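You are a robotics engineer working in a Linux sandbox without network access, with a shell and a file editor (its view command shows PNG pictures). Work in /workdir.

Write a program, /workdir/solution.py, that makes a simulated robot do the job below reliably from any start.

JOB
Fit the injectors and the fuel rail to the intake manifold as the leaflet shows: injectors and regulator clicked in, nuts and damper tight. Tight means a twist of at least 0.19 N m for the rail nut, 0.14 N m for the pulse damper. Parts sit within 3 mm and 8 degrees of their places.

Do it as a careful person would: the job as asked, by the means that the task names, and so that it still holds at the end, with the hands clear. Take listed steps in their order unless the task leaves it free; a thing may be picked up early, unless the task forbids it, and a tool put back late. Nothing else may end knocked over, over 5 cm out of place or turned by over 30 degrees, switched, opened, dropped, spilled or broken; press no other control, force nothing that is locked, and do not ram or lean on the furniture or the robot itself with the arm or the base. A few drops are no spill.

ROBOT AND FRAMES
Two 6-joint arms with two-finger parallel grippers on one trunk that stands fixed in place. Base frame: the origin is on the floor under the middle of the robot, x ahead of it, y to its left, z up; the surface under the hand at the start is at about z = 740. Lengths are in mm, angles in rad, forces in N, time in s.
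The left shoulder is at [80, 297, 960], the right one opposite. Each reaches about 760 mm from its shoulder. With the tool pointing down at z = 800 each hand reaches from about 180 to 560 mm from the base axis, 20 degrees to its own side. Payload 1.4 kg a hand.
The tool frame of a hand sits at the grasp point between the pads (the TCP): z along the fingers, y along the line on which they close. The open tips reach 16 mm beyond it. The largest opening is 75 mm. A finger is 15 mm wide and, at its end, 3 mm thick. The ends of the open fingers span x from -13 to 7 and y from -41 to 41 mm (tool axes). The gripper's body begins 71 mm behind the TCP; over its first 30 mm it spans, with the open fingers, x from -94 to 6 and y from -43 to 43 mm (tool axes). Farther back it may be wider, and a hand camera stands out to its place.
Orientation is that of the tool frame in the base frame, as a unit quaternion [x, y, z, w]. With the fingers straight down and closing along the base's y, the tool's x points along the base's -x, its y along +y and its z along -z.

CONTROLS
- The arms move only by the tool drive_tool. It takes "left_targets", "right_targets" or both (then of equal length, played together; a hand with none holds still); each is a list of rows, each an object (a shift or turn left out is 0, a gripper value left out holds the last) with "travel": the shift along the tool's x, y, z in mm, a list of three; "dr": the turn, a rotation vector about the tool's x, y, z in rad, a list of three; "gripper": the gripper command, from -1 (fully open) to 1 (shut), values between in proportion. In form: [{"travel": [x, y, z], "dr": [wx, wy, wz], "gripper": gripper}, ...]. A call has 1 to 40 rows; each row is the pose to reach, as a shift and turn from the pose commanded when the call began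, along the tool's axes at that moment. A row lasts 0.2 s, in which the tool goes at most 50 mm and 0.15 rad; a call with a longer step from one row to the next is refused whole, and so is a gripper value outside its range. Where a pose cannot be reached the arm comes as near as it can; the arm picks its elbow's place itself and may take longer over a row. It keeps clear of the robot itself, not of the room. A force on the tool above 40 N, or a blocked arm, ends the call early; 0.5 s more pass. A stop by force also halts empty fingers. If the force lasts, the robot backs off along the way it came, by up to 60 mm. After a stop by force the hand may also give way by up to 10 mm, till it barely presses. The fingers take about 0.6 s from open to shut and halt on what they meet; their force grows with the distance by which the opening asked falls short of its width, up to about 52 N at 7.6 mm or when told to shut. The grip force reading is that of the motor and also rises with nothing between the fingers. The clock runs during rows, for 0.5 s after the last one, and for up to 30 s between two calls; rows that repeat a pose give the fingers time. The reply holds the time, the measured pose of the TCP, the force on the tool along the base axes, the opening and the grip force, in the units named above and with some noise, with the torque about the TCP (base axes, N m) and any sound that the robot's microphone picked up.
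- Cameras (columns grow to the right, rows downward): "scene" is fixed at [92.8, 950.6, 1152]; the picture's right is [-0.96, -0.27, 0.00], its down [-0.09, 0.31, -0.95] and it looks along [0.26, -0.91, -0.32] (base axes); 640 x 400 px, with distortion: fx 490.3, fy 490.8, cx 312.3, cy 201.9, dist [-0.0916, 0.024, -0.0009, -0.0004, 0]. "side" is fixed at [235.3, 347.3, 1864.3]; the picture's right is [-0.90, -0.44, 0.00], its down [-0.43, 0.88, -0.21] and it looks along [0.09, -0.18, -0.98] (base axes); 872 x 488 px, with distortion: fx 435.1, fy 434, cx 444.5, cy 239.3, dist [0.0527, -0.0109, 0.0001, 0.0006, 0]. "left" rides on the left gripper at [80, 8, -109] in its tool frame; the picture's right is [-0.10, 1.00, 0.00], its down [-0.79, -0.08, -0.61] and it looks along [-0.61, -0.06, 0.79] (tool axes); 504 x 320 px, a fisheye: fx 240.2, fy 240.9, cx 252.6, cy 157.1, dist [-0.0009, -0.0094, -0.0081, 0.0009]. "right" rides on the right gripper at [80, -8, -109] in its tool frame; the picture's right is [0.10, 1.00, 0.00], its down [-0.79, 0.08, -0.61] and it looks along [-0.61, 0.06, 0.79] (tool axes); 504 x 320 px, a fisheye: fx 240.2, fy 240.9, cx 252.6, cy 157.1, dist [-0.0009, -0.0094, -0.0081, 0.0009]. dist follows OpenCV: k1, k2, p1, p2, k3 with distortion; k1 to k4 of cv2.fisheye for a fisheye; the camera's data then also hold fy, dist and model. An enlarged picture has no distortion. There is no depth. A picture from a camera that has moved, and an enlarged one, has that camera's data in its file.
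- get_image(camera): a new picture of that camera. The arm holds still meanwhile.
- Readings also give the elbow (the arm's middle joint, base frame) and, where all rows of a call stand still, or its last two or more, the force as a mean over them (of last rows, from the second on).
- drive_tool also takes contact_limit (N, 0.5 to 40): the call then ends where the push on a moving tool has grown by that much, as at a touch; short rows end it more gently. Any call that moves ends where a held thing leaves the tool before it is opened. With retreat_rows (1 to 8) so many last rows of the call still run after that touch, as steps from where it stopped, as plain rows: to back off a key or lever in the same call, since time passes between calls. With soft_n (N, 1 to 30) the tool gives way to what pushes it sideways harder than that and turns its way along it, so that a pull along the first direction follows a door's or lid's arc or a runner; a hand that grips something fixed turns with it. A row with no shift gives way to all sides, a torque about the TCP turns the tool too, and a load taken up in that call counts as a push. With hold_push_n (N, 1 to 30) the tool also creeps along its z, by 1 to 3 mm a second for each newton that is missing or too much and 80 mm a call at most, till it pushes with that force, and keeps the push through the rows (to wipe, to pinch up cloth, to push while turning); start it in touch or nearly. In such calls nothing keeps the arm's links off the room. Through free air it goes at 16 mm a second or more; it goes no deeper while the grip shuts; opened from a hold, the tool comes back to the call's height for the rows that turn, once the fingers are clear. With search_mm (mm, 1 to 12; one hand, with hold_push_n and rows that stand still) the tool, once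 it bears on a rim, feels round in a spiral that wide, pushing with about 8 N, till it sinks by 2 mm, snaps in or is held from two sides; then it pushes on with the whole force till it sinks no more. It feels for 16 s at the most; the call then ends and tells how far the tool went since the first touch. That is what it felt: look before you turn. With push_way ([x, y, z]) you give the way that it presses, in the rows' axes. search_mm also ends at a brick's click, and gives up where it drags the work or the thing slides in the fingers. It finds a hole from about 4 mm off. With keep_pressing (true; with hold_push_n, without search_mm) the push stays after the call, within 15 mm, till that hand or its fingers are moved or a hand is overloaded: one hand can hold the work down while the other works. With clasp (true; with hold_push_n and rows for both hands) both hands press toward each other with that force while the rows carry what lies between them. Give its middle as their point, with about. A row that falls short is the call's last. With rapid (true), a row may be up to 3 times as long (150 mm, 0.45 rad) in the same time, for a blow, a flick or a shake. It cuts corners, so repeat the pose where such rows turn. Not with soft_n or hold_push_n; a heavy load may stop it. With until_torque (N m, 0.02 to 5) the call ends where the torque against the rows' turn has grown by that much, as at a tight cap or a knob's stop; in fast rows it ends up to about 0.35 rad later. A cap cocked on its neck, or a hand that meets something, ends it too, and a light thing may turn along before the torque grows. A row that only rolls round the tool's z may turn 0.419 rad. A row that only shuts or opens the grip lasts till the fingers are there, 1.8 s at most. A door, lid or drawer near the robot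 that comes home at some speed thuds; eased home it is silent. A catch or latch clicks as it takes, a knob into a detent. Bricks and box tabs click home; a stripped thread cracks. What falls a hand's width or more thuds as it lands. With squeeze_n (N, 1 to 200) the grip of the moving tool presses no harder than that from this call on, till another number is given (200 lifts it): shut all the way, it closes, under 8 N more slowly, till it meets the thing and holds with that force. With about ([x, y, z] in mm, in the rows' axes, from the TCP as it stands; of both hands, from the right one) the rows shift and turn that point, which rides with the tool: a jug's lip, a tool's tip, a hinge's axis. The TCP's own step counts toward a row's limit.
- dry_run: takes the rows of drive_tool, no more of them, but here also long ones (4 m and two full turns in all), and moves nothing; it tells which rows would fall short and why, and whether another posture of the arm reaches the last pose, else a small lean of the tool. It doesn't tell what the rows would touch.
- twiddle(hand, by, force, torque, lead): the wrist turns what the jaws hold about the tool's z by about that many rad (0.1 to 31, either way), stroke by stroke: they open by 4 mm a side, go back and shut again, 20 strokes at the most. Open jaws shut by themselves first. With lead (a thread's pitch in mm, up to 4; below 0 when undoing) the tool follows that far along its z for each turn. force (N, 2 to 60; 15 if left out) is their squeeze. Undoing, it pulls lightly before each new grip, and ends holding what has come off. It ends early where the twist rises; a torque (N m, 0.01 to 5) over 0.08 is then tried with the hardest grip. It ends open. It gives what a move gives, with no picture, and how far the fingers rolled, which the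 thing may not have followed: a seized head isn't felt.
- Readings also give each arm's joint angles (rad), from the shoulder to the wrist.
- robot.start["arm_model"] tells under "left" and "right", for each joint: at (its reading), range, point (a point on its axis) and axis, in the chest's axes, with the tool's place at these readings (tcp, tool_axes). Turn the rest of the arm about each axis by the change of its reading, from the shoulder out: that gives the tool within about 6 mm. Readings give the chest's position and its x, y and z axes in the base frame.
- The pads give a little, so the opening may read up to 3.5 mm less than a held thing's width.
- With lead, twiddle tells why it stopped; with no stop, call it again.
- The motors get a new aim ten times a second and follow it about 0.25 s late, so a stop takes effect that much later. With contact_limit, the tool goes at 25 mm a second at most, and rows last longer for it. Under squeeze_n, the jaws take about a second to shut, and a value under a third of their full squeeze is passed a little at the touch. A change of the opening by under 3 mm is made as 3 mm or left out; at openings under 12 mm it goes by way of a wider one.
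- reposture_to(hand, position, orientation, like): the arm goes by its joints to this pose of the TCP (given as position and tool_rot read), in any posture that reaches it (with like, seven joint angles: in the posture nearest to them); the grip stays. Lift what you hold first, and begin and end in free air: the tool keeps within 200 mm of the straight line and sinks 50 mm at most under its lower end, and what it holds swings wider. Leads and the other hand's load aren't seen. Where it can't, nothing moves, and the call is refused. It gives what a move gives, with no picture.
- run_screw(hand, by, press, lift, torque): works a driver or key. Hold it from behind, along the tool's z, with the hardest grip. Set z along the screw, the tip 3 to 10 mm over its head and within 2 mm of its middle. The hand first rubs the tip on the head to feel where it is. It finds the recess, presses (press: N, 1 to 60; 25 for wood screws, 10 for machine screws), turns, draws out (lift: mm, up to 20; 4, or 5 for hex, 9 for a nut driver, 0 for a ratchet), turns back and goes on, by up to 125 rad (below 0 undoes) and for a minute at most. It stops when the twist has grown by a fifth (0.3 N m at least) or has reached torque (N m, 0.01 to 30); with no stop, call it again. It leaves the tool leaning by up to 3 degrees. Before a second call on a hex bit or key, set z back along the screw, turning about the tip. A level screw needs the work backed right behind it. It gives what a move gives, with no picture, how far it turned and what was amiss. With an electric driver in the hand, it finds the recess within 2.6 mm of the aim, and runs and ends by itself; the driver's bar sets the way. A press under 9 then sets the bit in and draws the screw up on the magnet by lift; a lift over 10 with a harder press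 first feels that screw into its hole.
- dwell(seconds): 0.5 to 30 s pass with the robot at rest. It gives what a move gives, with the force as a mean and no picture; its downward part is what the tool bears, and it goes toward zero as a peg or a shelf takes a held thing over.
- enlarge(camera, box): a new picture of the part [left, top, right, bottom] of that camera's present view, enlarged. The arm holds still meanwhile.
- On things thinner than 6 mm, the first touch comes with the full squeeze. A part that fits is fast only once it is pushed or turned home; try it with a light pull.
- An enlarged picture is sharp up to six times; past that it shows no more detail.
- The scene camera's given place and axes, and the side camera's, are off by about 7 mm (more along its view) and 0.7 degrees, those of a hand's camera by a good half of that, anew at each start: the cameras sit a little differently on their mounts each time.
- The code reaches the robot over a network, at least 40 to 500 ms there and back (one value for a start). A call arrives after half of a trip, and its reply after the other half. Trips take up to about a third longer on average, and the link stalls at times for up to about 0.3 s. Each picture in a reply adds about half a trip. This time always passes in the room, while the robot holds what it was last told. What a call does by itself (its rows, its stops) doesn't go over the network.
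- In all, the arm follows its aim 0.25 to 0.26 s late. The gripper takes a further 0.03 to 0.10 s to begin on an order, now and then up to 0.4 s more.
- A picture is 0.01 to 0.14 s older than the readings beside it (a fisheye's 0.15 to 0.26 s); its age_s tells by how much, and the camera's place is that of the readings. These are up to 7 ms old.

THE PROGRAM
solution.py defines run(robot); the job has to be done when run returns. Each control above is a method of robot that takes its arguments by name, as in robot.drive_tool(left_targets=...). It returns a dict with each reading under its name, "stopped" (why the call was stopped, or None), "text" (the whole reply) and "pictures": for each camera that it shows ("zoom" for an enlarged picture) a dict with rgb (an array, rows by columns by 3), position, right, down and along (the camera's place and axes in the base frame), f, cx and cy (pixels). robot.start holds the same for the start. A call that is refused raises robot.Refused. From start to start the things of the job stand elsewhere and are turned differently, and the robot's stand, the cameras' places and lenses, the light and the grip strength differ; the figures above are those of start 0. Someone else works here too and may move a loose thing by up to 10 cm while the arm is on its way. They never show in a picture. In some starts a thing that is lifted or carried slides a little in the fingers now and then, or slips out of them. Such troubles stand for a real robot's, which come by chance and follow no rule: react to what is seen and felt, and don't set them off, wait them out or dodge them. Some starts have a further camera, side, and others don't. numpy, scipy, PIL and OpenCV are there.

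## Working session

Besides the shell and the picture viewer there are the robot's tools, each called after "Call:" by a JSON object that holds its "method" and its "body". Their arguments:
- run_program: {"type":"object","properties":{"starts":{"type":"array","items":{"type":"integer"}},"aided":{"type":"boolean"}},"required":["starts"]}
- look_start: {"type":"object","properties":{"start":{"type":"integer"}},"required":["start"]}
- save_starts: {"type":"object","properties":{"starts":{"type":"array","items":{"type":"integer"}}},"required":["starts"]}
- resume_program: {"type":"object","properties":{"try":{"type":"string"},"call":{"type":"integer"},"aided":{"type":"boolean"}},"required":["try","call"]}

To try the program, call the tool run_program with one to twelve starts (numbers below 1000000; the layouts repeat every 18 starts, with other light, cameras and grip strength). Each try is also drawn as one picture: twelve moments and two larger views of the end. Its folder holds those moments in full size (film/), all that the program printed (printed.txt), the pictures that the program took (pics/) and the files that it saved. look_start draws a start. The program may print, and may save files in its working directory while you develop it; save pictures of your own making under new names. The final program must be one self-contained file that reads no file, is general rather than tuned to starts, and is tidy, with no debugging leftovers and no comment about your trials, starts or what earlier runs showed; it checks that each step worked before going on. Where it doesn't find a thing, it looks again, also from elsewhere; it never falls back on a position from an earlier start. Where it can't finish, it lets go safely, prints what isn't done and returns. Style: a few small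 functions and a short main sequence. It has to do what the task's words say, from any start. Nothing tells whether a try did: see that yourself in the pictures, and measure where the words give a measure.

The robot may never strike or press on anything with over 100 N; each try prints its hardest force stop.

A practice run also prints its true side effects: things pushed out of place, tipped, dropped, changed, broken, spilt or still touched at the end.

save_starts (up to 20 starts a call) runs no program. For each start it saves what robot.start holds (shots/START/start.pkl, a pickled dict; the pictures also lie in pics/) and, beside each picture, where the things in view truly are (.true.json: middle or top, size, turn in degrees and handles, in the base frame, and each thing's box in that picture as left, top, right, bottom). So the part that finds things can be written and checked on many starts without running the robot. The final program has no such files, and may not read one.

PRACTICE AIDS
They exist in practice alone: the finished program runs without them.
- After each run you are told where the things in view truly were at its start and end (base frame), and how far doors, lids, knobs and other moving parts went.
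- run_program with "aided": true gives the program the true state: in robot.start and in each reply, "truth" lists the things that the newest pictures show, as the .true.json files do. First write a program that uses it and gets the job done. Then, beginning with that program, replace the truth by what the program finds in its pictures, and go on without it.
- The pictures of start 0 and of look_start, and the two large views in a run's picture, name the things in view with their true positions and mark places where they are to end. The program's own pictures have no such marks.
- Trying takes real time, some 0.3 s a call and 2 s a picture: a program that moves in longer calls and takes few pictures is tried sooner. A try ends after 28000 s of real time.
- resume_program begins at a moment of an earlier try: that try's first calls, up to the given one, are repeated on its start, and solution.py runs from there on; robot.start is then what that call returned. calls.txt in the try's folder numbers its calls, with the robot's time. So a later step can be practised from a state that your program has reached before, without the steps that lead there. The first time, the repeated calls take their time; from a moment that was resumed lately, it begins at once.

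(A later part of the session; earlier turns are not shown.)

```bash
cd /workdir && cat src/g_find.py src/h_survey.py
```

```text
# ---------------------------------------------------------------- finding loose things

# Each colour's ranges of hue, saturation and brightness, measured from the manifold's grey.
COLOURS = {"green": (135, 161, 0.33, 9, -9, 9), "red": (-8, 20, 0.4, 9, -9, 9), "orange": (25, 44, 0.48, 9, -9, 9),
           "wood": (43, 72, 0.2, 0.75, -9, 9), "gold": (63, 110, 0.5, 1.3, -9, 9), "yellow": (70, 95, 1.1, 9, -9, 9),
           "black": (-180, 180, 0, 0.35, -9, -0.9), "dark": (-180, 180, 0, 0.35, -9, -0.55),
           "white": (-180, 180, 0, 0.15, 0.05, 9)}
BASES = (MANIFOLD, SEAL_BOARD, FITTINGS_BOARD, RAIL_REST)


def open_pixels(view):
    """Which pixels the hand does not cover."""
    mask, (shape, local) = np.ones(view.rgb.shape[:2], np.float32), view.hand[0]
    for solid in shape:
        cv2.fillConvexPoly(mask, cv2.convexHull(view.pixels(apply(local, solid.corners)).astype(np.int32)), 0)
    return mask


@functools.lru_cache(maxsize=8)
def coloured(view, colour):
    r, g, b = np.moveaxis(view.smooth - view.arm.grey, -1, 0)
    values = np.degrees(np.arctan2(g - b, r - g)), np.hypot(g - b, r - g), (r + g + b) / 3
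    ranges = np.reshape(COLOURS[colour], (3, 2))
    return open_pixels(view) * np.all([(v >= low) & (v <= high) for v, (low, high) in zip(values, ranges)], axis=0)


def in_sight(view, points):
    pixels = view.project(points)
    return view.inside(pixels, 2) & (sample(open_pixels(view), pixels[None])[0] > 0.5)


def first_hit(things, starts, rays):
    """Where rays that run downward meet the table or what stands on it as a base."""
    heights = np.arange(TABLE + 75, TABLE - 0.5, -1.0)
    points = starts[..., None, :] + rays[..., None, :] * ((heights - starts[..., 2:]) / rays[..., 2:])[..., None]
    hit = points[..., 2] <= TABLE
    for thing in things:
        if thing.kind in BASES:
            hit |= (thing.shape.distance(apply(inverse(thing.at), points.reshape(-1, 3)), 1) <= 0).reshape(hit.shape)
    return points[np.arange(len(points)), hit.argmax(-1)]


def ground(things, points):
    return first_hit(things, np.reshape(points, (-1, 3)), -Z)[:, 2]


def crowds(view, mask, size):
    """The rays through the densest parts of a mask, for patches of some mm, and where they meet the ground."""
    eye, middle = view.at[:3, 3], view.rays(view.size * [0.5, 0.2 if view.model == "fisheye" else 0.5])[0]
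    size = view.focal[0] * size * max(-middle[2], 0.3) / (eye[2] - TABLE)
    share = cv2.GaussianBlur(mask, (0, 0), size)
    tops = (share == ndimage.maximum_filter(share, int(3 * size) + 3)) & (share > 0.08)
    pixels = np.argwhere(tops)[np.argsort(-share[tops])][:80, ::-1]
    rays = view.rays(np.vstack([view.centre, pixels]))[1:]
    rays = rays[view.inside(pixels, 2) & (rays[:, 2] < -0.3)]
    return rays, first_hit(view.arm.things, eye, rays)


def lies_within(things, places, corners):
    local = apply(inverse(things[0].at), places)[:, :2]
    return ((local > corners[0]) & (local < corners[1])).all(1)


def spots(view, kind, count=6):
    """The likeliest places of a thing of this kind, by its colour, that no known thing explains."""
    rays, hits = crowds(view, coloured(view, kind.colour), min(kind.paint.std(0).max() * 0.7, 30))
    places = hits + rays * apply(kind.rests[0], kind.paint)[:, 2].mean() / rays[:, 2:]
    free = lies_within(view.arm.things, places, WORKPLACE)
    for thing in view.arm.things:
        place, hit, eye = (apply(inverse(thing.at), points) for points in (places, hits, view.at[:3, 3]))
        if thing.kind.colour == kind.colour:
            free &= ~thing.shape.hides(hit, eye) & (thing.shape.distance(hit, 10) > 3)
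        if thing.kind not in BASES:
            free &= thing.shape.distance(place, 10) > 2
    return places[free][:count]


def blots(view, kind):
    """The places on the bare table where the picture shows edges; a grey thing has no colour to tell it by."""
    columns, rows = (np.arange(1.5, size, 4) for size in view.size)
    points = view.on_level(grid(rows, columns)[:, ::-1], TABLE + 1)
    bare = lies_within(view.arm.things, points, BEFORE_LEAFLET)
    bare[bare] = ~unseen(view.arm, points[bare], view.at[:3, 3])
    bare = cv2.resize(bare.reshape(len(rows), -1).astype(np.float32), view.size) * open_pixels(view)
    edges = norm(np.array(np.gradient(view.smooth.mean(-1))), axis=0) > 0.05
    rays, hits = crowds(view, cv2.erode(bare, np.ones((13, 13))) * edges, 0.4 * kind.shape.reach)
    return (hits + rays * kind.shape.middle[2] / rays[:, 2:])[:3]


def grain_of(kind):
    return float(np.clip(kind.shape.reach / 24, 0.9, 6))


def scan(view, kind, place, rests, yaws=(-np.pi, np.pi)):
    """Guesses (score, pose) of how a thing of the kind rests with its coloured part near a place."""
    grain, scale = grain_of(kind), view.focal[0] / norm(place - view.at[:3, 3])
    edges = edge_maps(view, round(max(grain * scale * 0.8, 1) * 2) / 2)
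    colour = cv2.GaussianBlur(coloured(view, kind.colour), (0, 0), max(grain * scale * 0.5, 0.7))
    shifts, painted = grid(*[np.arange(-10, 11) * grain] * 2), []
    level = np.median(ground(view.arm.things, place + grid([-4, 0, 4], [-4, 0, 4], [0])))

    def pixels(points):
        here = view.project(points)
        return here + np.tensordot(shifts, [view.project(points + axis) - here for axis in (X, Y)], 1)

    for rest in rests:
        twins = max(1, sum(rest[2, :3] @ twin[:3, :3] @ rest[2, :3] > 0.999 for twin in kind.twins))
        step = 2.5 * grain / kind.shape.reach if twins < 12 else 7
        for yaw in np.arange(yaws[0], min(yaws[1], yaws[0] + 2 * np.pi / twins), step):
            at = upright(Z * level, yaw) @ rest
            at = shifted(at, (place - apply(at, kind.paint).mean(0)) * [1, 1, 0])
            painted.append((sample(colour, pixels(apply(at, kind.paint))).mean(1), at))
    enough, guesses = 0.7 * max(shares.max() for shares, _ in painted), []
    for shares, at in painted:
        if shares.max() >= enough:
            outline = Outline(view, kind.shape, inverse(view.at) @ at, step=2.2 * grain)
            scores = edge_scores(view, edges, outline, pixels(apply(at, outline.points))) + 0.15 * shares
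            guesses.append((scores.max(), shifted(at, np.r_[shifts[scores.argmax()], 0])))
    return apart(guesses, 8 * grain)


def refine(views, thing, spread, spans, axes=None, play=1.5):
    """Fits a thing's pose, which is in doubt by a spread along and about some axes. Returns its quality and pose.

    Pictures taken from elsewhere than the first may each be off by some play.
    """
    shape, at, middle = thing.shape, thing.at, thing.middle
    axes = pose(middle) if axes is None else axes
    screens = [screens_for(view, thing) for view in views]
    apart_from_first = [norm(view.at[:3, 3] - views[0].at[:3, 3]) > 5 for view in views]

    def moved(x):
        return nudged(axes, x[:6]) @ inverse(axes) @ at

    def placed(x):
        offsets = iter(x[6:].reshape(-1, 3))
        return [(view, shape, inverse(view.at) @ shifted(moved(x), next(offsets) if off else 0), hiding)
                for view, off, hiding in zip(views, apart_from_first, screens)]

    numbers, _, outlines = fit(placed, np.r_[spread, [play] * 3 * sum(apart_from_first)], spans)
    return sureness(outlines) * min(1, 0.5 + tint(views, thing, moved(numbers))), moved(numbers)


def tint(views, thing, at):
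    """The share of a thing's coloured part that shows its colour."""
    points, shares = apply(at, thing.kind.paint), []
    for view in views:
        seen, others = in_sight(view, points), [(other.shape, other.at) for other in view.arm.things if other is not thing]
        for shape, place in others + [(shape, at) for shape in thing.kind.unpainted]:
            seen &= ~shape.hides(*[apply(inverse(place), p) for p in (points, view.at[:3, 3])])
        shares += list(sample(coloured(view, thing.kind.colour), view.project(points)[None])[0][seen])
    return sum(shares) / (len(shares) + 3)


def identify(views, kind, guesses, known=(0, None)):
    """The best quality and pose that a thing of the kind has, of some guesses and one that is known."""
    grain, slack = grain_of(kind), 0.25 if kind in (INJECTOR, REGULATOR) else 0.06 if kind is RAIL else 0.012
    spread, found = [3 * grain, 3 * grain, 2 + 20 * slack, slack, slack, 0.2], [known]
    for _, at in guesses:
        points = apply(at, kind.skin)
        best = sorted(views, key=lambda view: -in_sight(view, points).mean() / norm(view.at[:3, 3] - at[:3, 3]))[:4]
        found.append(refine(best, Thing(kind, at), spread, [3 * grain, 1.8 * grain, 0.7 * grain]))
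    return max(found, key=lambda pair: pair[0])


def find_large(views, kind):
    """The best quality and pose of a large thing, from whole pictures."""
    seeds = [(view, place) for view in views for place in spots(view, kind, 2)]
    ring = kind.shape.reach * 0.8 * spun(12)[:, :3, 0]
    seeds.sort(key=lambda seed: seed[0].rays(seed[0].project(seed[1]))[0, 2] - in_sight(seed[0], seed[1] + ring).mean())
    chosen = []
    for view, place in seeds:
        if sum(norm(place - other) < 100 for _, other in chosen) < 2:
            chosen.append((view, place))
    guesses = [guess for view, place in chosen[:6] for guess in scan(view, kind, place, kind.rests)[:2]]
    return identify(views, kind, guesses + [(0, shifted(views[0].arm.things[0].at, Z * (RAIL_SEAT + 5)))] * (kind is RAIL))


def find_leaflet(views, manifold):
    places = apply(manifold.at, grid([280, 380], [-180, -60, 60, 180], [140]))
    best = sorted(views, key=lambda view: -in_sight(view, places - [70, 0, 130]).sum())[:2]
    guesses = [guess for view in best for place in places for guess in scan(view, LEAFLET, place, LEAFLET.rests, (-0.5, 0.5))]
    return identify(views, LEAFLET, apart(guesses, 40)[:6])


# ---------------------------------------------------------------- the bench and what is on it

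SEEN = 0.5
LARGE = {SEAL_BOARD: 0.4, FITTINGS_BOARD: 0.4, RAIL: 0.45, RAIL_REST: 0.5, LEAFLET: 0.4}
PARTS = {SEAL: 4, INJECTOR: 4, SPACER: 2, NUT: 2, REGULATOR: 1, DAMPER: 1, RAIL: 1, DRIVER: 1}
PINS = {SEAL: (SEAL_BOARD, [(-85, 48), (-61, 16), (-85, -16), (-61, -48)]),
        SPACER: (FITTINGS_BOARD, [(-75, 45.5), (-75, -4.5)]), NUT: (FITTINGS_BOARD, [(-15, 45.5), (-15, -4.5)]),
        DAMPER: (FITTINGS_BOARD, [(-45, -47)]), DRIVER: (FITTINGS_BOARD, [(69.5, -42)])}
LEANING = {INJECTOR: [lying(10 + 35 * abs(slope) - 40 * slope, slope, roll)
                      for slope in (-0.7, -0.35, 0, 0.35, 0.7) for roll in np.arange(8) * np.pi / 4],
           REGULATOR: [lying(20 - 20 * slope, slope, roll) for slope in (-0.8, 0.3) for roll in np.arange(8) * np.pi / 4]}


class Bench:
    """The two arms and the things that are known."""

    def __init__(self, robot):
        self.manifold = Thing(MANIFOLD, pose([480, -10, TABLE]))
        self.things, self.lost, self.last_seen = [self.manifold], [], {}
        self.arms = [Arm(robot, side, self.things) for side in ("left", "right")]
        self.arms[0].other, self.arms[1].other = self.arms[::-1]

    def all(self, kind):
        return [thing for thing in self.things if thing.kind is kind]

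    def nearest_arms(self, point):
        return sorted(self.arms, key=lambda arm: norm(arm.shoulder[:3, 3] - point))


@contextlib.contextmanager
def keeping_high(arm):
    """Keeps the arm over the height of whatever may lie on the table."""
    unknown = Thing(Kind("unknown", Box([200, -600, 0], [900, 900, 140])), pose(Z * TABLE))
    arm.things.append(unknown)
    try:
        yield unknown
    finally:
        arm.things.remove(unknown)


def view_from_above(arm, point, distance, slope, tried=()):
    with keeping_high(arm) as unknown:
        return go_and_see(arm, point, distance, slope, tried, unknown)


def first_look(arm, manifold, anchor, out, across, tilt):
    """Finds the manifold. The anchor arm says where it stands; the other learns where it is itself."""
    with keeping_high(arm):
        move(arm, pose([out, across * arm.sign, 1040], turn(-Z * 0.35 * arm.sign) @ DOWN @ turn(-Y * tilt)))
    arm.unlearn()
    arm.rest()
    view = arm.picture()
    sure, camera, doubt = first_sight(view, manifold, 150 if anchor else 70)
    if sure > 0.6:
        off = (apply(view.at @ inverse(camera), manifold.middle) - manifold.middle) * [anchor, anchor, 0]
        manifold.rest = shifted(manifold.rest, off)
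        arm.doubt[:2, :2] += np.eye(2) * (30 if anchor else 10) ** 2
        arm.learn(shifted(camera, off), doubt)
    return sure > 0.6


def further_looks(arm, manifold):
    """Measures the manifold from some more sides. Returns the pictures if they bear out the first look."""
    point, views, sure = apply(manifold.at, [20, 60 * arm.sign, 40]), [], []
    for slope in (0.8, 1.3, 0.6):
        if view_from_above(arm, point, 300, slope, [view.at[:3, 3] for view in views] + [arm.at[:3, 3]]):
            whole, *enlarged = pictures(arm, [point], 260)
            sure.append(measure([whole, *enlarged], good=0.65))
            views.append(whole)
    return views if np.median(sure or 0) > 0.6 else []


def calibrate(arm, manifold, anchor):
    """Learns the arm's errors and its camera's grey from the manifold. Returns the pictures."""
    for start in ((370, 110, 0.15), (400, 180, 0.3), (330, 60, 0.1), (420, 80, 0.2), (350, 150, 0.25)):
        if views := first_look(arm, manifold, anchor, *start) and further_looks(arm, manifold):
            break
    else:
        raise Trouble("the manifold is not to be seen")
    casting = apply(manifold.at, np.r_[grid([-10, 10], range(-150, 150, 10), [37]), grid([100, 112], range(-150, 140, 10), [66])])
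    arm.grey = np.median(np.vstack([sample(view.smooth, view.project(casting)[None])[0][in_sight(view, casting)]
                                    for view in views]), 0)
    if anchor:
        off = np.r_[-arm.error[:2], 0]
        arm.error[:2], manifold.rest = 0, shifted(manifold.rest, off)
        arm.set_read(arm.read)
        for view in views:
            view.at = shifted(view.at, off)
    return views


def sweep(arm, slope=1.3):
    """Wide pictures of the arm's half of the table."""
    views = []
    for x, y in ((340, 120), (340, 380), (540, 430), (720, 400), (620, 200)):
        if view_from_above(arm, np.array([x, y * arm.sign, TABLE + 10]), 350, slope):
            arm.rest()
            views.append(arm.picture())
    return views


def survey(bench):
    """Calibrates the arms and finds the large things, then the small ones."""
    views = []
    for arm in bench.arms:
        with keeping_high(arm):
            park(arm)
        fit_mount(arm)
    for arm in bench.arms:
        views += calibrate(arm, bench.manifold, arm is bench.arms[0]) + sweep(arm)
        with keeping_high(arm):
            park(arm)
    for kind in LARGE:
        search(bench, kind, views)
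    if not bench.all(RAIL_REST):
        bench.things += [Thing(RAIL_REST, upright([*rail.at[:2, 3], TABLE], yaw_of(rail.at)))
                         for rail in bench.all(RAIL) if 8 < rail.at[2, 3] - TABLE < 30 and rail.at[2, 2] > 0.9]
    for kind in (DRIVER, SPACER, NUT, DAMPER, REGULATOR, SEAL, INJECTOR):
        search(bench, kind, views, on_pins(bench, kind))
    for kind, count in PARTS.items():
        if len(bench.all(kind)) < count:
            with contextlib.suppress(Trouble):
                look_for(bench, kind)


def on_pins(bench, kind):
    """The places on the boards that are meant for things of the kind."""
    board_kind, pins = PINS.get(kind, (None, []))
    return [apply(board.at, [way * x, way * y, BOARD_TOP + kind.paint[:, 2].mean()]) for board in bench.all(board_kind)
            for way in np.sign(board.at[0, 0]) * np.array([1, -1]) for x, y in pins]


def likely_places(kind, views):
    """Where there are signs of a thing of the kind, first where there are in most pictures."""
    for signs in (blots, spots) if kind is DAMPER else (spots, blots):
        seen = np.vstack([np.zeros((0, 3))] + [signs(view, kind) for view in views])
        for _ in range(7):
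            if len(seen):
                near = norm(seen[:, None] - seen, axis=-1) < 25
                crowd = near[near.sum(1).argmax()]
                yield np.median(seen[crowd], 0)
                seen = seen[~crowd]


def grounded(bench, kind, at):
    """A thing that has been seen at a pose, raised a little if that has it sunk into the ground."""
    points = apply(at, kind.skin)
    return Thing(kind, shifted(at, Z * np.clip(ground(bench.things, points).min() - points[:, 2].min(), 0, 5)))


def credible(bench, thing, quality):
    """Whether a find is a further thing. It takes more in the manifold's shadows, and where finds have come to nothing."""
    def nearby(others, gap):
        return sum(other.kind is thing.kind and norm(other.middle - thing.middle) < gap for other in others)

    shaded = thing.kind in (SPACER, DAMPER) and MANIFOLD.shape.distance(apply(inverse(bench.manifold.at), [thing.middle])) < 25
    return not nearby(bench.things, 10) and (quality > SEEN + 0.14 or not shaded and nearby(bench.lost, 15) < 2)


def search(bench, kind, views, places=()):
    """Finds things of the kind at some places or where wide pictures hint at them. Tells whether all are known."""
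    if kind in LARGE:
        quality, at = find_leaflet(views, bench.manifold) if kind is LEAFLET else find_large(views, kind)
        bench.things += [grounded(bench, kind, at)] if quality > LARGE[kind] else []
        return bool(bench.all(kind))
    for place in itertools.chain(places, likely_places(kind, views)):
        if all(thing.shape.distance(apply(inverse(thing.at), [place]))[0] > 6 for thing in bench.all(kind)):
            quality, at = inspect(bench, kind, place)
            if quality > SEEN and credible(bench, Thing(kind, at), quality):
                bench.things.append(grounded(bench, kind, at))
        if len(bench.all(kind)) >= PARTS[kind]:
            return True
    return False


def look_for(bench, kind, near=None):
    """Looks for missing things of a kind: round a place, then all over the table, each time from other sides."""
    tried = []
    for slope in (1.3, 1.0, 0.8) if near is not None else ():
        place = np.r_[near[:2], ground(bench.things, near) + 12]
        for arm in bench.nearest_arms(near):
            park(arm.other)
            if view_from_above(arm, place, 300, slope, tried):
                views = pictures(arm, [place], 300)
                if search(bench, kind, views, [] if tried or near[2] > place[2] + 20 else [place]):
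                    return
                tried.append(views[0].at[:3, 3])
                break
    for slope, arm in itertools.product((1.0, 1.45, 0.7), bench.arms):
        park(arm.other)
        if search(bench, kind, sweep(arm, slope), on_pins(bench, kind)):
            return
    bench.lost.clear()
    raise Trouble(f"a {kind.name} is not to be found")


def close_view(bench, place, size, tried):
    """An enlarged picture of a place, from where an arm is if that will do, else from a new side."""
    around = place + grid([-15, 15], [-15, 15], [5])
    for arm in bench.nearest_arms(place):
        camera = arm.at @ arm.mount
        local = apply(inverse(camera), around)
        near = norm(local, axis=1).max() < 280 and (unit(local)[:, 2] > 0.85).all()
        if tried or not near or fingers(round(arm.gap)).hides(apply(arm.mount, local), arm.mount[:3, 3]).any():
            park(arm.other)
            if not go_and_see(arm, place, 200, 1.15, tried):
                continue
            arm.rest()
        return arm.picture(place, size)


def recognise(views, kind, place, before):
    """The best quality and pose of a thing of the kind near a place, given the best one so far."""
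    best = identify(views, kind, scan(views[0], kind, place, kind.rests)[:3] + ([before] if before[0] else []))
    for spot in spots(views[0], kind, 3):
        if best[0] < SEEN and 6 < norm(spot - place) < 45:
            best = identify(views, kind, scan(views[0], kind, spot, kind.rests)[:2], best)
    if kind in LEANING and len(views) > 1 and 0.25 < best[0] < 0.56:
        heading = np.arctan2(best[1][1, 2], best[1][0, 2])
        for yaw in (heading, heading + np.pi):
            guesses = scan(views[0], kind, apply(best[1], kind.paint).mean(0), LEANING[kind], (yaw - 0.45, yaw + 0.45))
            best = identify(views, kind, guesses[:3], best)
    return best


def inspect(bench, kind, place):
    """The best quality and pose of a thing of the kind at a place. What can lean is seen from two sides."""
    views, best = [], (0, None)
    while len(views) < 3:
        view = close_view(bench, place, 2 * kind.shape.reach + 60, [view.at[:3, 3] for view in views])
        if view is None:
            break
        views.insert(0, view)
        best = recognise(views, kind, place, best)
        if best[0] < 0.25 or best[0] > SEEN and (kind not in LEANING or len(views) > 1):
            break
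        place = apply(best[1], kind.paint).mean(0)
    return best
```

```bash
cd /workdir && cat src/i_plan.py src/j_handle.py
```

```text
# ---------------------------------------------------------------- choosing grips

BACK, SLACK, LIFT = 40.0, 14.0, 30.0
PASSING, SHIFTING, NEVER = 4.0, 100.0, np.inf


@functools.lru_cache(maxsize=None)
def hand_shape(width):
    """The hand with its fingers anywhere between gripping a width and standing open round it."""
    return Shape(*fingers(width), *fingers(width + SLACK / 2)[:4], *fingers(width + SLACK), *HAND_BODY)


@functools.lru_cache(maxsize=None)
def grasps(kind, shallow=False):
    """The tool's poses, in a thing's frame, in which the fingers can grip it, and the widths that they grip.

    Shallow grasps come in finer steps, and their fingertips reach only just past the thing's spine.
    """
    tilts = np.arange(-20, 21, 2 - shallow) * 0.15 if kind.sides > 1 or shallow else np.arange(-1, 10) * 0.15
    sides, tools, widths = spun(48 if shallow and kind.sides > 4 else kind.sides), [], []
    for (height, width), side, tilt in itertools.product(kind.stations, sides, tilts):
        out = shallow * np.sign(tilt) * (5.5 * abs(np.sin(tilt)) + 6 * abs(np.cos(tilt)) - 3.5)
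        tool = kind.spine @ side @ pose([-out, 0, height], DOWN @ turn(-Y * tilt)) @ pose(-PINCH)
        if hand_shape(width).distance(apply(inverse(tool), kind.skin), 1).min() > -0.4:
            tools.append(tool)
            widths.append(width)
    return np.array(tools), np.array(widths, float)


def strain(arm, *stages):
    """What it costs the arm to take the tool through some poses, or through many alternatives."""
    ease = np.min([arm.leeway(arm.angles(tools)) for tools in stages], 0)
    return np.where(ease > 0.05, 0.12 / np.maximum(ease, 0.05), NEVER) + arm.shyness(stages[0])


def effort(arm, thing, tools, widths, lift):
    """What it costs to grip or let go of a resting thing, for each of many poses of the tool."""
    stages = [tools, tools @ pose(-Z * BACK), shifted(tools, Z * lift)]
    cost, widths = strain(arm, *stages), np.broadcast_to(widths, tools.shape[:-2])
    solids, room = obstacles(arm, thing, False), np.full(cost.shape, 25.0)
    for width in np.unique(widths):
        for stage, gap in zip([tools] + stages, np.round([width, width + SLACK, width + SLACK, width])):
            live = (cost < NEVER) & (widths == width) & (room > -1)
            if live.any():
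                room[live] = np.minimum(room[live], room_for(arm, arm.angles(stage[live]), gap, solids))
    lean = np.arccos(np.clip(-tools[..., 2, 2], -1, 1))
    return np.where(room > -1, cost + 5 / (np.maximum(room, -1) + 2) + lean ** 2, NEVER)


@functools.lru_cache(maxsize=None)
def meeting_poses():
    """Poses in the air between the arms, in which a thing's middle may change hands."""
    chance = np.random.default_rng(0)
    return pose(chance.uniform([300, -70, 930], [480, 70, 1080], (1200, 3)), Rotation.random(1200, chance).as_matrix())


def meeting_strain(arm, tools):
    """The strain of an arm that meets the other one; it keeps high and to its own side."""
    rear = apply(tools, [[-43, 0, -195], [90, 0, -120]])
    fine = (rear[..., 2].min(-1) > TABLE + 200) & (rear[..., 0, 1] * arm.sign > 40)
    cost = np.full(fine.shape, NEVER)
    cost[fine] = strain(arm, tools[fine], tools[fine] @ pose(-Z * BACK))
    return cost


def handovers(arm, kind, grasp, width):
    """For each grasp of the other arm, the cost of taking over a thing that is held so, and the thing's pose."""
    tools, widths = grasps(kind)
    places = meeting_poses() @ pose(-kind.shape.middle)
    giving = meeting_strain(arm, places @ grasp)
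    best = np.argsort(giving)[:150]
    costs = giving[best, None] + meeting_strain(arm.other, places[best, None] @ tools)
    cost = costs.min(0) + PASSING
    for taken in np.unique(widths):
        live = (cost < NEVER) & (widths == taken)
        for gap in (taken, taken + SLACK):
            hand, needs = hand_points(gap)
            if live.any():
                room = clearance(apply(tools[live], hand), needs, [(hand_shape(width), grasp)], floor=-np.inf)
                cost[live] += np.where(room > 2, 4 / np.maximum(room, 2), NEVER)
            live &= cost < NEVER
    return cost, places[best[costs.argmin(0)]]


def free_spots(bench, thing):
    """Places before the manifold, or on it, where a small thing can stand for the other arm to take."""
    points = apply(bench.manifold.at, grid(range(-150, 1, 15), range(-176, 177, 22), [400]))
    ring = (thing.shape.high[0] + 3) * spun(8)[:, :3, 0]
    levels = ground(bench.things, points[:, None] + ring).reshape(len(points), -1)
    points[:, 2] = levels.max(1)
    others = [(other.shape, other.at) for other in bench.things if other is not thing]
    room = clearance(points[:, None] + grid([0], [0], [30, 60]), 0.0, others, 30)
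    cost = np.abs(points[:, 1]) / 50 + points[:, 0] / 100 - room / 4
    return pose([points[i] for i in np.argsort(cost) if np.ptp(levels[i]) < 1 and room[i] > 20][:6])


class Plan:
    """The cheapest ways to bring a thing to one of some seats: at once, or by way of the other hand.

    A thing that is to be screwed on needs a grip that can turn it by a sweep.
    """

    def __init__(self, bench, thing, seats, lift, sweep=0.0):
        self.bench, self.thing, self.kind, self.lift, self.sweep = bench, thing, thing.kind, lift, sweep
        self.seats = (seats[:, None] @ (spun(24) if len(self.kind.twins) == 6 else self.kind.twins)).reshape(-1, 4, 4)
        self.tools, self.widths = grasps(self.kind)
        self.finish = {arm: self.finishing(arm, self.tools, self.widths).min(0) for arm in bench.arms}
        self.value = dict(self.finish)
        for arm in bench.arms:
            for i in np.argsort(self.finish[arm])[:3]:
                if self.kind.sides > 1 and self.finish[arm][i] < NEVER:
                    further = self.finish[arm][i] + handovers(arm, self.kind, self.tools[i], self.widths[i])[0]
                    self.value[arm.other] = np.minimum(self.value[arm.other], further)

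    def finishing(self, arm, tools, widths):
        """For each seat and grasp, the cost of fitting the thing. A soft wrist pushes best from straight over it."""
        costs = [effort(arm, self.thing, (self.seats @ upright(0 * Z, -a))[:, None] @ tools, widths, self.lift)
                 for a in np.unique([0, self.sweep])]
        wrists = apply(self.seats[:, None] @ tools, [-TCP - 35 * Z])[..., 0, :] - self.seats[:, None, :3, 3]
        return np.max(costs, 0) + (np.arccos(unit(wrists)[..., 2]) / 0.36) ** 3

    def stands(self):
        """Poses in which the thing can be set down, and the cost of going on from there."""
        stands = (free_spots(self.bench, self.thing)[:, None] @ self.kind.twins)
        tools = stands[:, :, None] @ self.tools
        return stands, np.min([effort(arm, self.thing, tools, self.widths, LIFT) + self.finish[arm]
                               for arm in self.bench.arms], (0, 2, 3))

    def passing(self, arm, grasp, width):
        """The cheapest way to a new grip: its cost, the thing's pose, and the other arm's grasp if it takes over."""
        if self.kind.sides > 1:
            cost, places = handovers(arm, self.kind, grasp, width)
            i = (cost + self.value[arm.other]).argmin()
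            return cost[i] + self.value[arm.other][i], places[i], i
        stands, onward = self.stands
        cost = effort(arm, self.thing, stands @ grasp, width, LIFT) + onward[:, None] + PASSING
        return cost.min(), stands.reshape(-1, 4, 4)[cost.argmin()], None

    def pick(self, thing, shallow=False):
        """The cheapest way to take up a thing, if only to shift it: its cost, the arm, the grasp and its width."""
        (tools, widths), options, best = grasps(self.kind, shallow), [], (NEVER, None, None, None)
        for arm in self.bench.arms:
            cost = effort(arm, thing, thing.at @ self.kind.twins[:, None] @ tools, widths, LIFT) + 10 * shallow
            options += [(cost[twin, i], SHIFTING if shallow else min(self.finish[arm][i], SHIFTING), arm, twin, i)
                        for i, twin in enumerate(cost.argmin(0)) if cost[twin, i] < NEVER]
        least = PASSING + min(value.min() for value in self.value.values())
        options.sort(key=lambda option: option[0] + min(option[1], least))
        for count, (cost, onward, arm, twin, i) in enumerate(options):
            if least < min(onward, best[0] - cost) and count < (12 if best[0] < SHIFTING else 40):
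                onward = min(onward, self.passing(arm, tools[i], widths[i])[0])
            if cost + onward < best[0]:
                best = cost + onward, arm, self.kind.twins[twin] @ tools[i], widths[i]
        return best if options or shallow else self.pick(thing, True)


def contacts(thing):
    """Where a fingertip may start to shift a lying thing, and which way: from behind, or on top to drag it lengthwise."""
    points, middle, spine = apply(thing.at, thing.kind.skin), thing.middle, thing.at @ thing.kind.spine
    for way, share in itertools.product(spun(16)[:, :3, 0], (0.3, 0.6)):
        start = middle + way * (((points - middle) @ way).min() - 9)
        yield np.r_[start[:2], points[:, 2].min() + share * np.ptp(points[:, 2])], way, False
    widest = max(width for _, width in thing.kind.stations)
    height = np.mean([height for height, width in thing.kind.stations if width == widest])
    for along, sign in itertools.product((-5, 0, 5), (1, -1)):
        yield apply(spine, Z * (height + along)) + Z * widest / 2, sign * unit(spine[:3, 2] * [1, 1, 0]), True


def fingertip_poses(arm, point):
    """Poses in which the end of the shut fingers is over a point, and reaches down to it."""
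    yaw, tilt, roll = grid(np.arange(-0.9, 1, 0.3), np.arange(0, 1.4, 0.12), np.arange(-1.8, 2, 0.2)).T
    rots = turns(Z, yaw + np.arctan2(*(point - arm.shoulder[:3, 3])[1::-1])) @ DOWN @ turns(-Y, tilt) @ turns(Z, roll)
    corners = apply(pose(rot=rots), grid([-5, 7], [-2.9, 2.9], [15.5]))
    lower = corners[..., 2] < corners[..., 2].min(1, keepdims=True) + 3
    return pose(point - (corners * lower[..., None]).sum(1) / lower.sum(1, keepdims=True), rots)


def best_shove(bench, thing):
    """The cheapest shove to where a thing can be gripped: its cost, the arm, the tool's pose, the shift, and if it drags."""
    arm, best = bench.nearest_arms(thing.middle)[0], (NEVER, None, None, None, None)
    (tools, widths), skin = grasps(thing.kind), apply(thing.at, thing.kind.skin)
    for (start, way, drags), length in itertools.product(contacts(thing), (25, 45, 70, 110)):
        shifts, hands = np.linspace(0, length, 6)[:, None] * way, fingertip_poses(arm, start)
        cost = strain(arm, hands, shifted(hands, Z * LIFT), shifted(hands, shifts[-1])) + length / 100
        cost += np.abs(hands[:, :3, 0] @ way) + drags * (2 + np.abs(hands[:, :3, 0] @ np.c_[12 * Z, 5 * way]).sum(1))
        if clearance(skin + shifts[1:, None], 0.0, obstacles(arm, thing, False), floor=-np.inf).min() < -2:
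            continue
        for shift, but in [(Z * LIFT, None), (Z * 3 * drags, None)] + [(shift - Z * 2 * drags, thing) for shift in shifts]:
            if (live := cost < best[0]).any():
                room = room_for(arm, arm.angles(shifted(hands[live], shift)), 0, obstacles(arm, but, False))
                cost[live] += np.where(room > -1, 2 / (np.maximum(room, -1) + 2), NEVER)
        if cost.min() < best[0]:
            after = shifted(thing.at, shifts[-1]) @ thing.kind.twins[:, None] @ tools
            nearer = shifts[-1] @ unit(arm.shoulder[:3, 3] - start)
            cost += min(effort(arm, thing, after, widths, LIFT).min(), 80 - nearer / 3 if nearer > 15 else NEVER)
            best = min(best, (cost.min(), arm, hands[cost.argmin()], shifts[-1], drags), key=lambda way: way[0])
    return best


# ---------------------------------------------------------------- taking and carrying

def pictures_of(arm, thing):
    arm.rest()
    if thing.kind is RAIL:
        return [arm.picture(), arm.picture(thing.middle, 150)]
    return [arm.picture(thing.middle, 2 * thing.shape.reach + 35)]


def look(arm, thing, doubt):
    """Measures a thing that the hand is about to grip, and which is in doubt by so many mm."""
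    views, before, middle = pictures_of(arm, thing), thing.at, thing.middle
    slack = 0.05 if thing.arm or thing.kind in LEANING else 0.012
    quality, at = refine(views, thing, [doubt] * 3 + [slack, slack, 0.06], [2 * doubt, doubt, 1.2])
    for size, shift in itertools.product((1.5, 4), grid([-1, 1], [-1, 1], [0])):
        if quality < SEEN + 0.05 or size < 2 and quality < SEEN + 0.1:
            thing.put(shifted(before, shift * size * doubt))
            quality, at = max((quality, at), refine(views, thing, [doubt] * 3 + [0.08] * 3, [3 * doubt, doubt, 1.2]),
                              key=lambda found: found[0])
    seen = quality > SEEN - 0.1 + 0.007 * np.clip(norm(apply(at, thing.shape.middle) - middle) - 5, 0, 20)
    thing.put(at if seen else before)
    if not seen:
        raise Lost(thing)


def grip(arm, thing, grasp, width):
    """Shuts the fingers on a thing, looking at it on the way in."""
    arm.jaws(width + SLACK)
    move(arm, thing.at @ grasp @ pose(-Z * BACK))
    for doubt, back in ((4, 14), (1.5, 0)):
        look(arm, thing, doubt)
        if room_for(arm, arm.angles(thing.at @ grasp)[None], arm.gap, obstacles(arm, thing, False)) < -7:
            raise Trouble(f"there is no room to grip the {thing.kind.name} so")
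        arm.slide(thing.at @ grasp @ pose(-Z * back), 0.5, 0.8)
    arm.jaws(0, thing.kind.squeeze)
    if arm.gap > width + 3:
        arm.jaws(width + SLACK)
        arm.slide(arm.at @ pose(-Z * 3))
        arm.jaws(0, thing.kind.squeeze)
    if not -5 < arm.gap - width < 3:
        raise Trouble(f"the {thing.kind.name} does not change hands") if thing.arm else Lost(thing, "is not in the grip")


def take(arm, thing, grasp, width):
    thing.arm, thing.hold, arm.load, arm.width = arm, inverse(grasp), thing, width


def ease_off(arm):
    arm.push(1)
    arm.drive([arm.angles(shifted(arm.at, Z * 1.5))] * 2)


def let_go(arm, width, rest=None):
    """Opens the fingers and draws the hand back. What it held stays where it is, or comes to a known rest."""
    if arm.load and arm.load.arm is arm:
        arm.load.rest, arm.load.arm = arm.load.at if rest is None else rest, None
    arm.load = None
    arm.jaws(width + SLACK)
    arm.slide(arm.at @ pose(-Z * BACK), 0.6)


def check_hold(arm):
    """Measures how the thing sits in the fingers. From this one side, its distance is hard to tell."""
    thing, views = arm.load, pictures_of(arm, arm.load)
    (axes, spread), before = play_of(thing), thing.hold
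    found = [refine(views, thing, np.multiply(spread, [0.3, 0.3, 0.3, 1, 1, 1]), [5, 2.5, 1], thing.at @ axes)]
    if found[0][0] < SEEN and arm.gap > 3:
        for slip in np.random.default_rng(0).normal(0, spread, (14, 6)) * [2, 0, 2, 0, 4, 1]:
            thing.hold = before @ nudged(axes, slip) @ inverse(axes)
            quality, at = refine(views, thing, spread, [8, 4, 2, 1], thing.at @ axes)
            found.append((quality - 0.05, at))
    quality, at = max(found, key=lambda pair: pair[0])
    thing.hold = inverse(arm.at) @ at
    if arm.gap < 3 or quality < 0.25:
        thing.hold = before
        raise Lost(thing)
    return quality


def lift(arm):
    arm.slide(shifted(arm.at, Z * (LIFT + arm.load.sunk)), 0.4)
    arm.load.sunk = 0.0


def pick_up(arm, thing, grasp, width):
    park(arm.other)
    grip(arm, thing, grasp, width)
    take(arm, thing, grasp, width)
    lift(arm)
    check_hold(arm)


def hand_over(arm, place, grasp, width):
    thing = arm.load
    move(arm, place @ inverse(thing.hold))
    check_hold(arm)
    grip(arm.other, thing, grasp, width)
    take(arm.other, thing, grasp, width)
    let_go(arm, arm.width)
    park(arm)
    check_hold(arm.other)


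def feet(kind, at):
    """The lowest points on a thing's upright axes."""
    points = PORTS if kind is RAIL else np.zeros((1, 3))
    return apply(at, points + Z * kind.shape.high[2] * (at[2, 2] < 0))


def marks_on(thing, at):
    """The points of a thing that are to be looked at closely, and how wide."""
    return apply(at, STUDS + Z * 20 if thing.kind is RAIL else [thing.shape.middle]), min(2 * thing.shape.reach + 50, 190)


def watch(arm, point, thing, tried):
    """Takes the other hand's camera to a side of a thing that has not been tried. Returns the arms that see the thing."""
    if not go_and_see(arm.other, point, 260, 0.55, [(arm.at @ arm.mount)[:3, 3], *tried[-2:]], thing):
        return [arm]
    tried.append((arm.other.at @ arm.other.mount)[:3, 3])
    return [arm, arm.other]


def sight_load(eyes, marks, size, tried):
    """Measures the first arm's load and the manifold together. Returns the arms that have seen them."""
    arm, thing = eyes[0], eyes[0].load
    for _ in range(3):
        views = [view for one in eyes for view in pictures(one, marks, size)]
        if measure(views, thing) < 0.38:
            check_hold(arm)
            eyes = watch(arm, marks.mean(0), thing, tried)
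        elif thing.kind.sides > 4 and abs(twist := twist_of(views, thing)) > 0.05:
            thing.hold = thing.hold @ upright(0 * Z, twist)
        else:
            return eyes
    raise Lost(thing)


def line_up(arm, seat, entry, within, host, aside=0 * Z, tried=None):
    """Brings the held thing to just over where it enters its seat on a host. Returns the seat as it has been measured."""
    thing, kind, spot, tried = arm.load, arm.load.kind, apply(inverse(host.at), seat[:3, 3]), [] if tried is None else tried
    (marks, size), height = marks_on(thing, shifted(seat, Z * entry)), 18 if kind is RAIL else 10
    park(arm.other)
    move(arm, shifted(seat, Z * (entry + height)) @ inverse(thing.hold))
    eyes = watch(arm, np.mean([*feet(kind, seat) + Z * entry, *marks], 0), thing, tried)
    for count in range(12):
        expected = feet(kind, thing.at)
        eyes = sight_load(eyes, marks, size, tried)
        seat = pose(apply(host.at, spot), seat[:3, :3])
        off = feet(kind, thing.at) - feet(kind, seat) - aside
        true = norm(difference(seat, thing.at)[3:]) < 0.05 + 0.005 * count and np.ptp(off[:, 2]) < 3
        if height < 8 and norm(off[:, :2], axis=1).max() < within + 0.1 * count and true:
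            park(arm.other)
            return seat
        height = np.clip(1.5 + norm(feet(kind, thing.at) - expected, axis=1).max(), 2.5, height)
        arm.slide(shifted(seat, Z * (entry + height) + aside) @ inverse(thing.hold), 0.5, 0.5)
    raise Trouble(f"the {kind.name} does not come to rest over its place")


def set_down(arm, place):
    line_up(arm, place, 0, 2, arm.things[0])
    arm.push(4, 2)
    ease_off(arm)
    let_go(arm, arm.width)


def shove(bench, thing):
    """Shifts a thing that cannot be gripped where it lies, with the shut fingers."""
    cost, arm, tool, shift, drags = best_shove(bench, thing)
    if cost == NEVER:
        raise Lost(thing, "is out of reach")
    planned = thing.middle
    park(arm.other)
    arm.jaws(0)
    move(arm, shifted(tool, Z * LIFT))
    look(arm, thing, 4)
    arm.slide(shifted(tool, thing.middle - planned + Z * 3 * drags), 0.5, 1.5)
    if drags:
        arm.push(3, 2)
    arm.slide(shifted(arm.at, shift), 0.2)
    thing.rest = shifted(thing.rest, shift)
    arm.slide(shifted(arm.at, Z * (LIFT + 20)), 0.5)
    raise Lost(thing, "has been shifted")


def fetch(bench, things, seats, entry, sweep=0.0):
    """Gets one of the things, first those that lie by the seats, into a hand that can fit it. Returns that arm and seat."""
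    plan = Plan(bench, things[0], seats, entry + 20, sweep)
    for _ in range(7):
        arm = next((thing.arm for thing in things if thing.arm), None)
        if arm is None:
            (cost, arm, grasp, width), thing = min(
                ((plan.pick(thing), thing) for thing in things),
                key=lambda way: way[0][0] + 3 * min(norm(seats[:, :3, 3] - way[1].middle, axis=1).min(), 100))
            plan.thing, things = thing, [thing]
            if cost == NEVER:
                shove(bench, thing)
            pick_up(arm, thing, grasp, width)
        grasp = inverse(arm.load.hold)
        costs = plan.finishing(arm, grasp[None], arm.width)[:, 0]
        onward, place, taking = plan.passing(arm, grasp, arm.width) if costs.min() > PASSING else (NEVER, None, None)
        if costs.min() < onward:
            return arm, plan.seats[costs.argmin()]
        if onward == NEVER:
            break
        if taking is None:
            set_down(arm, place)
        else:
            hand_over(arm, place, plan.tools[taking], plan.widths[taking])
    raise Lost(next((thing for thing in things if thing.arm), things[0]), "cannot be brought to its place as it lies")
```

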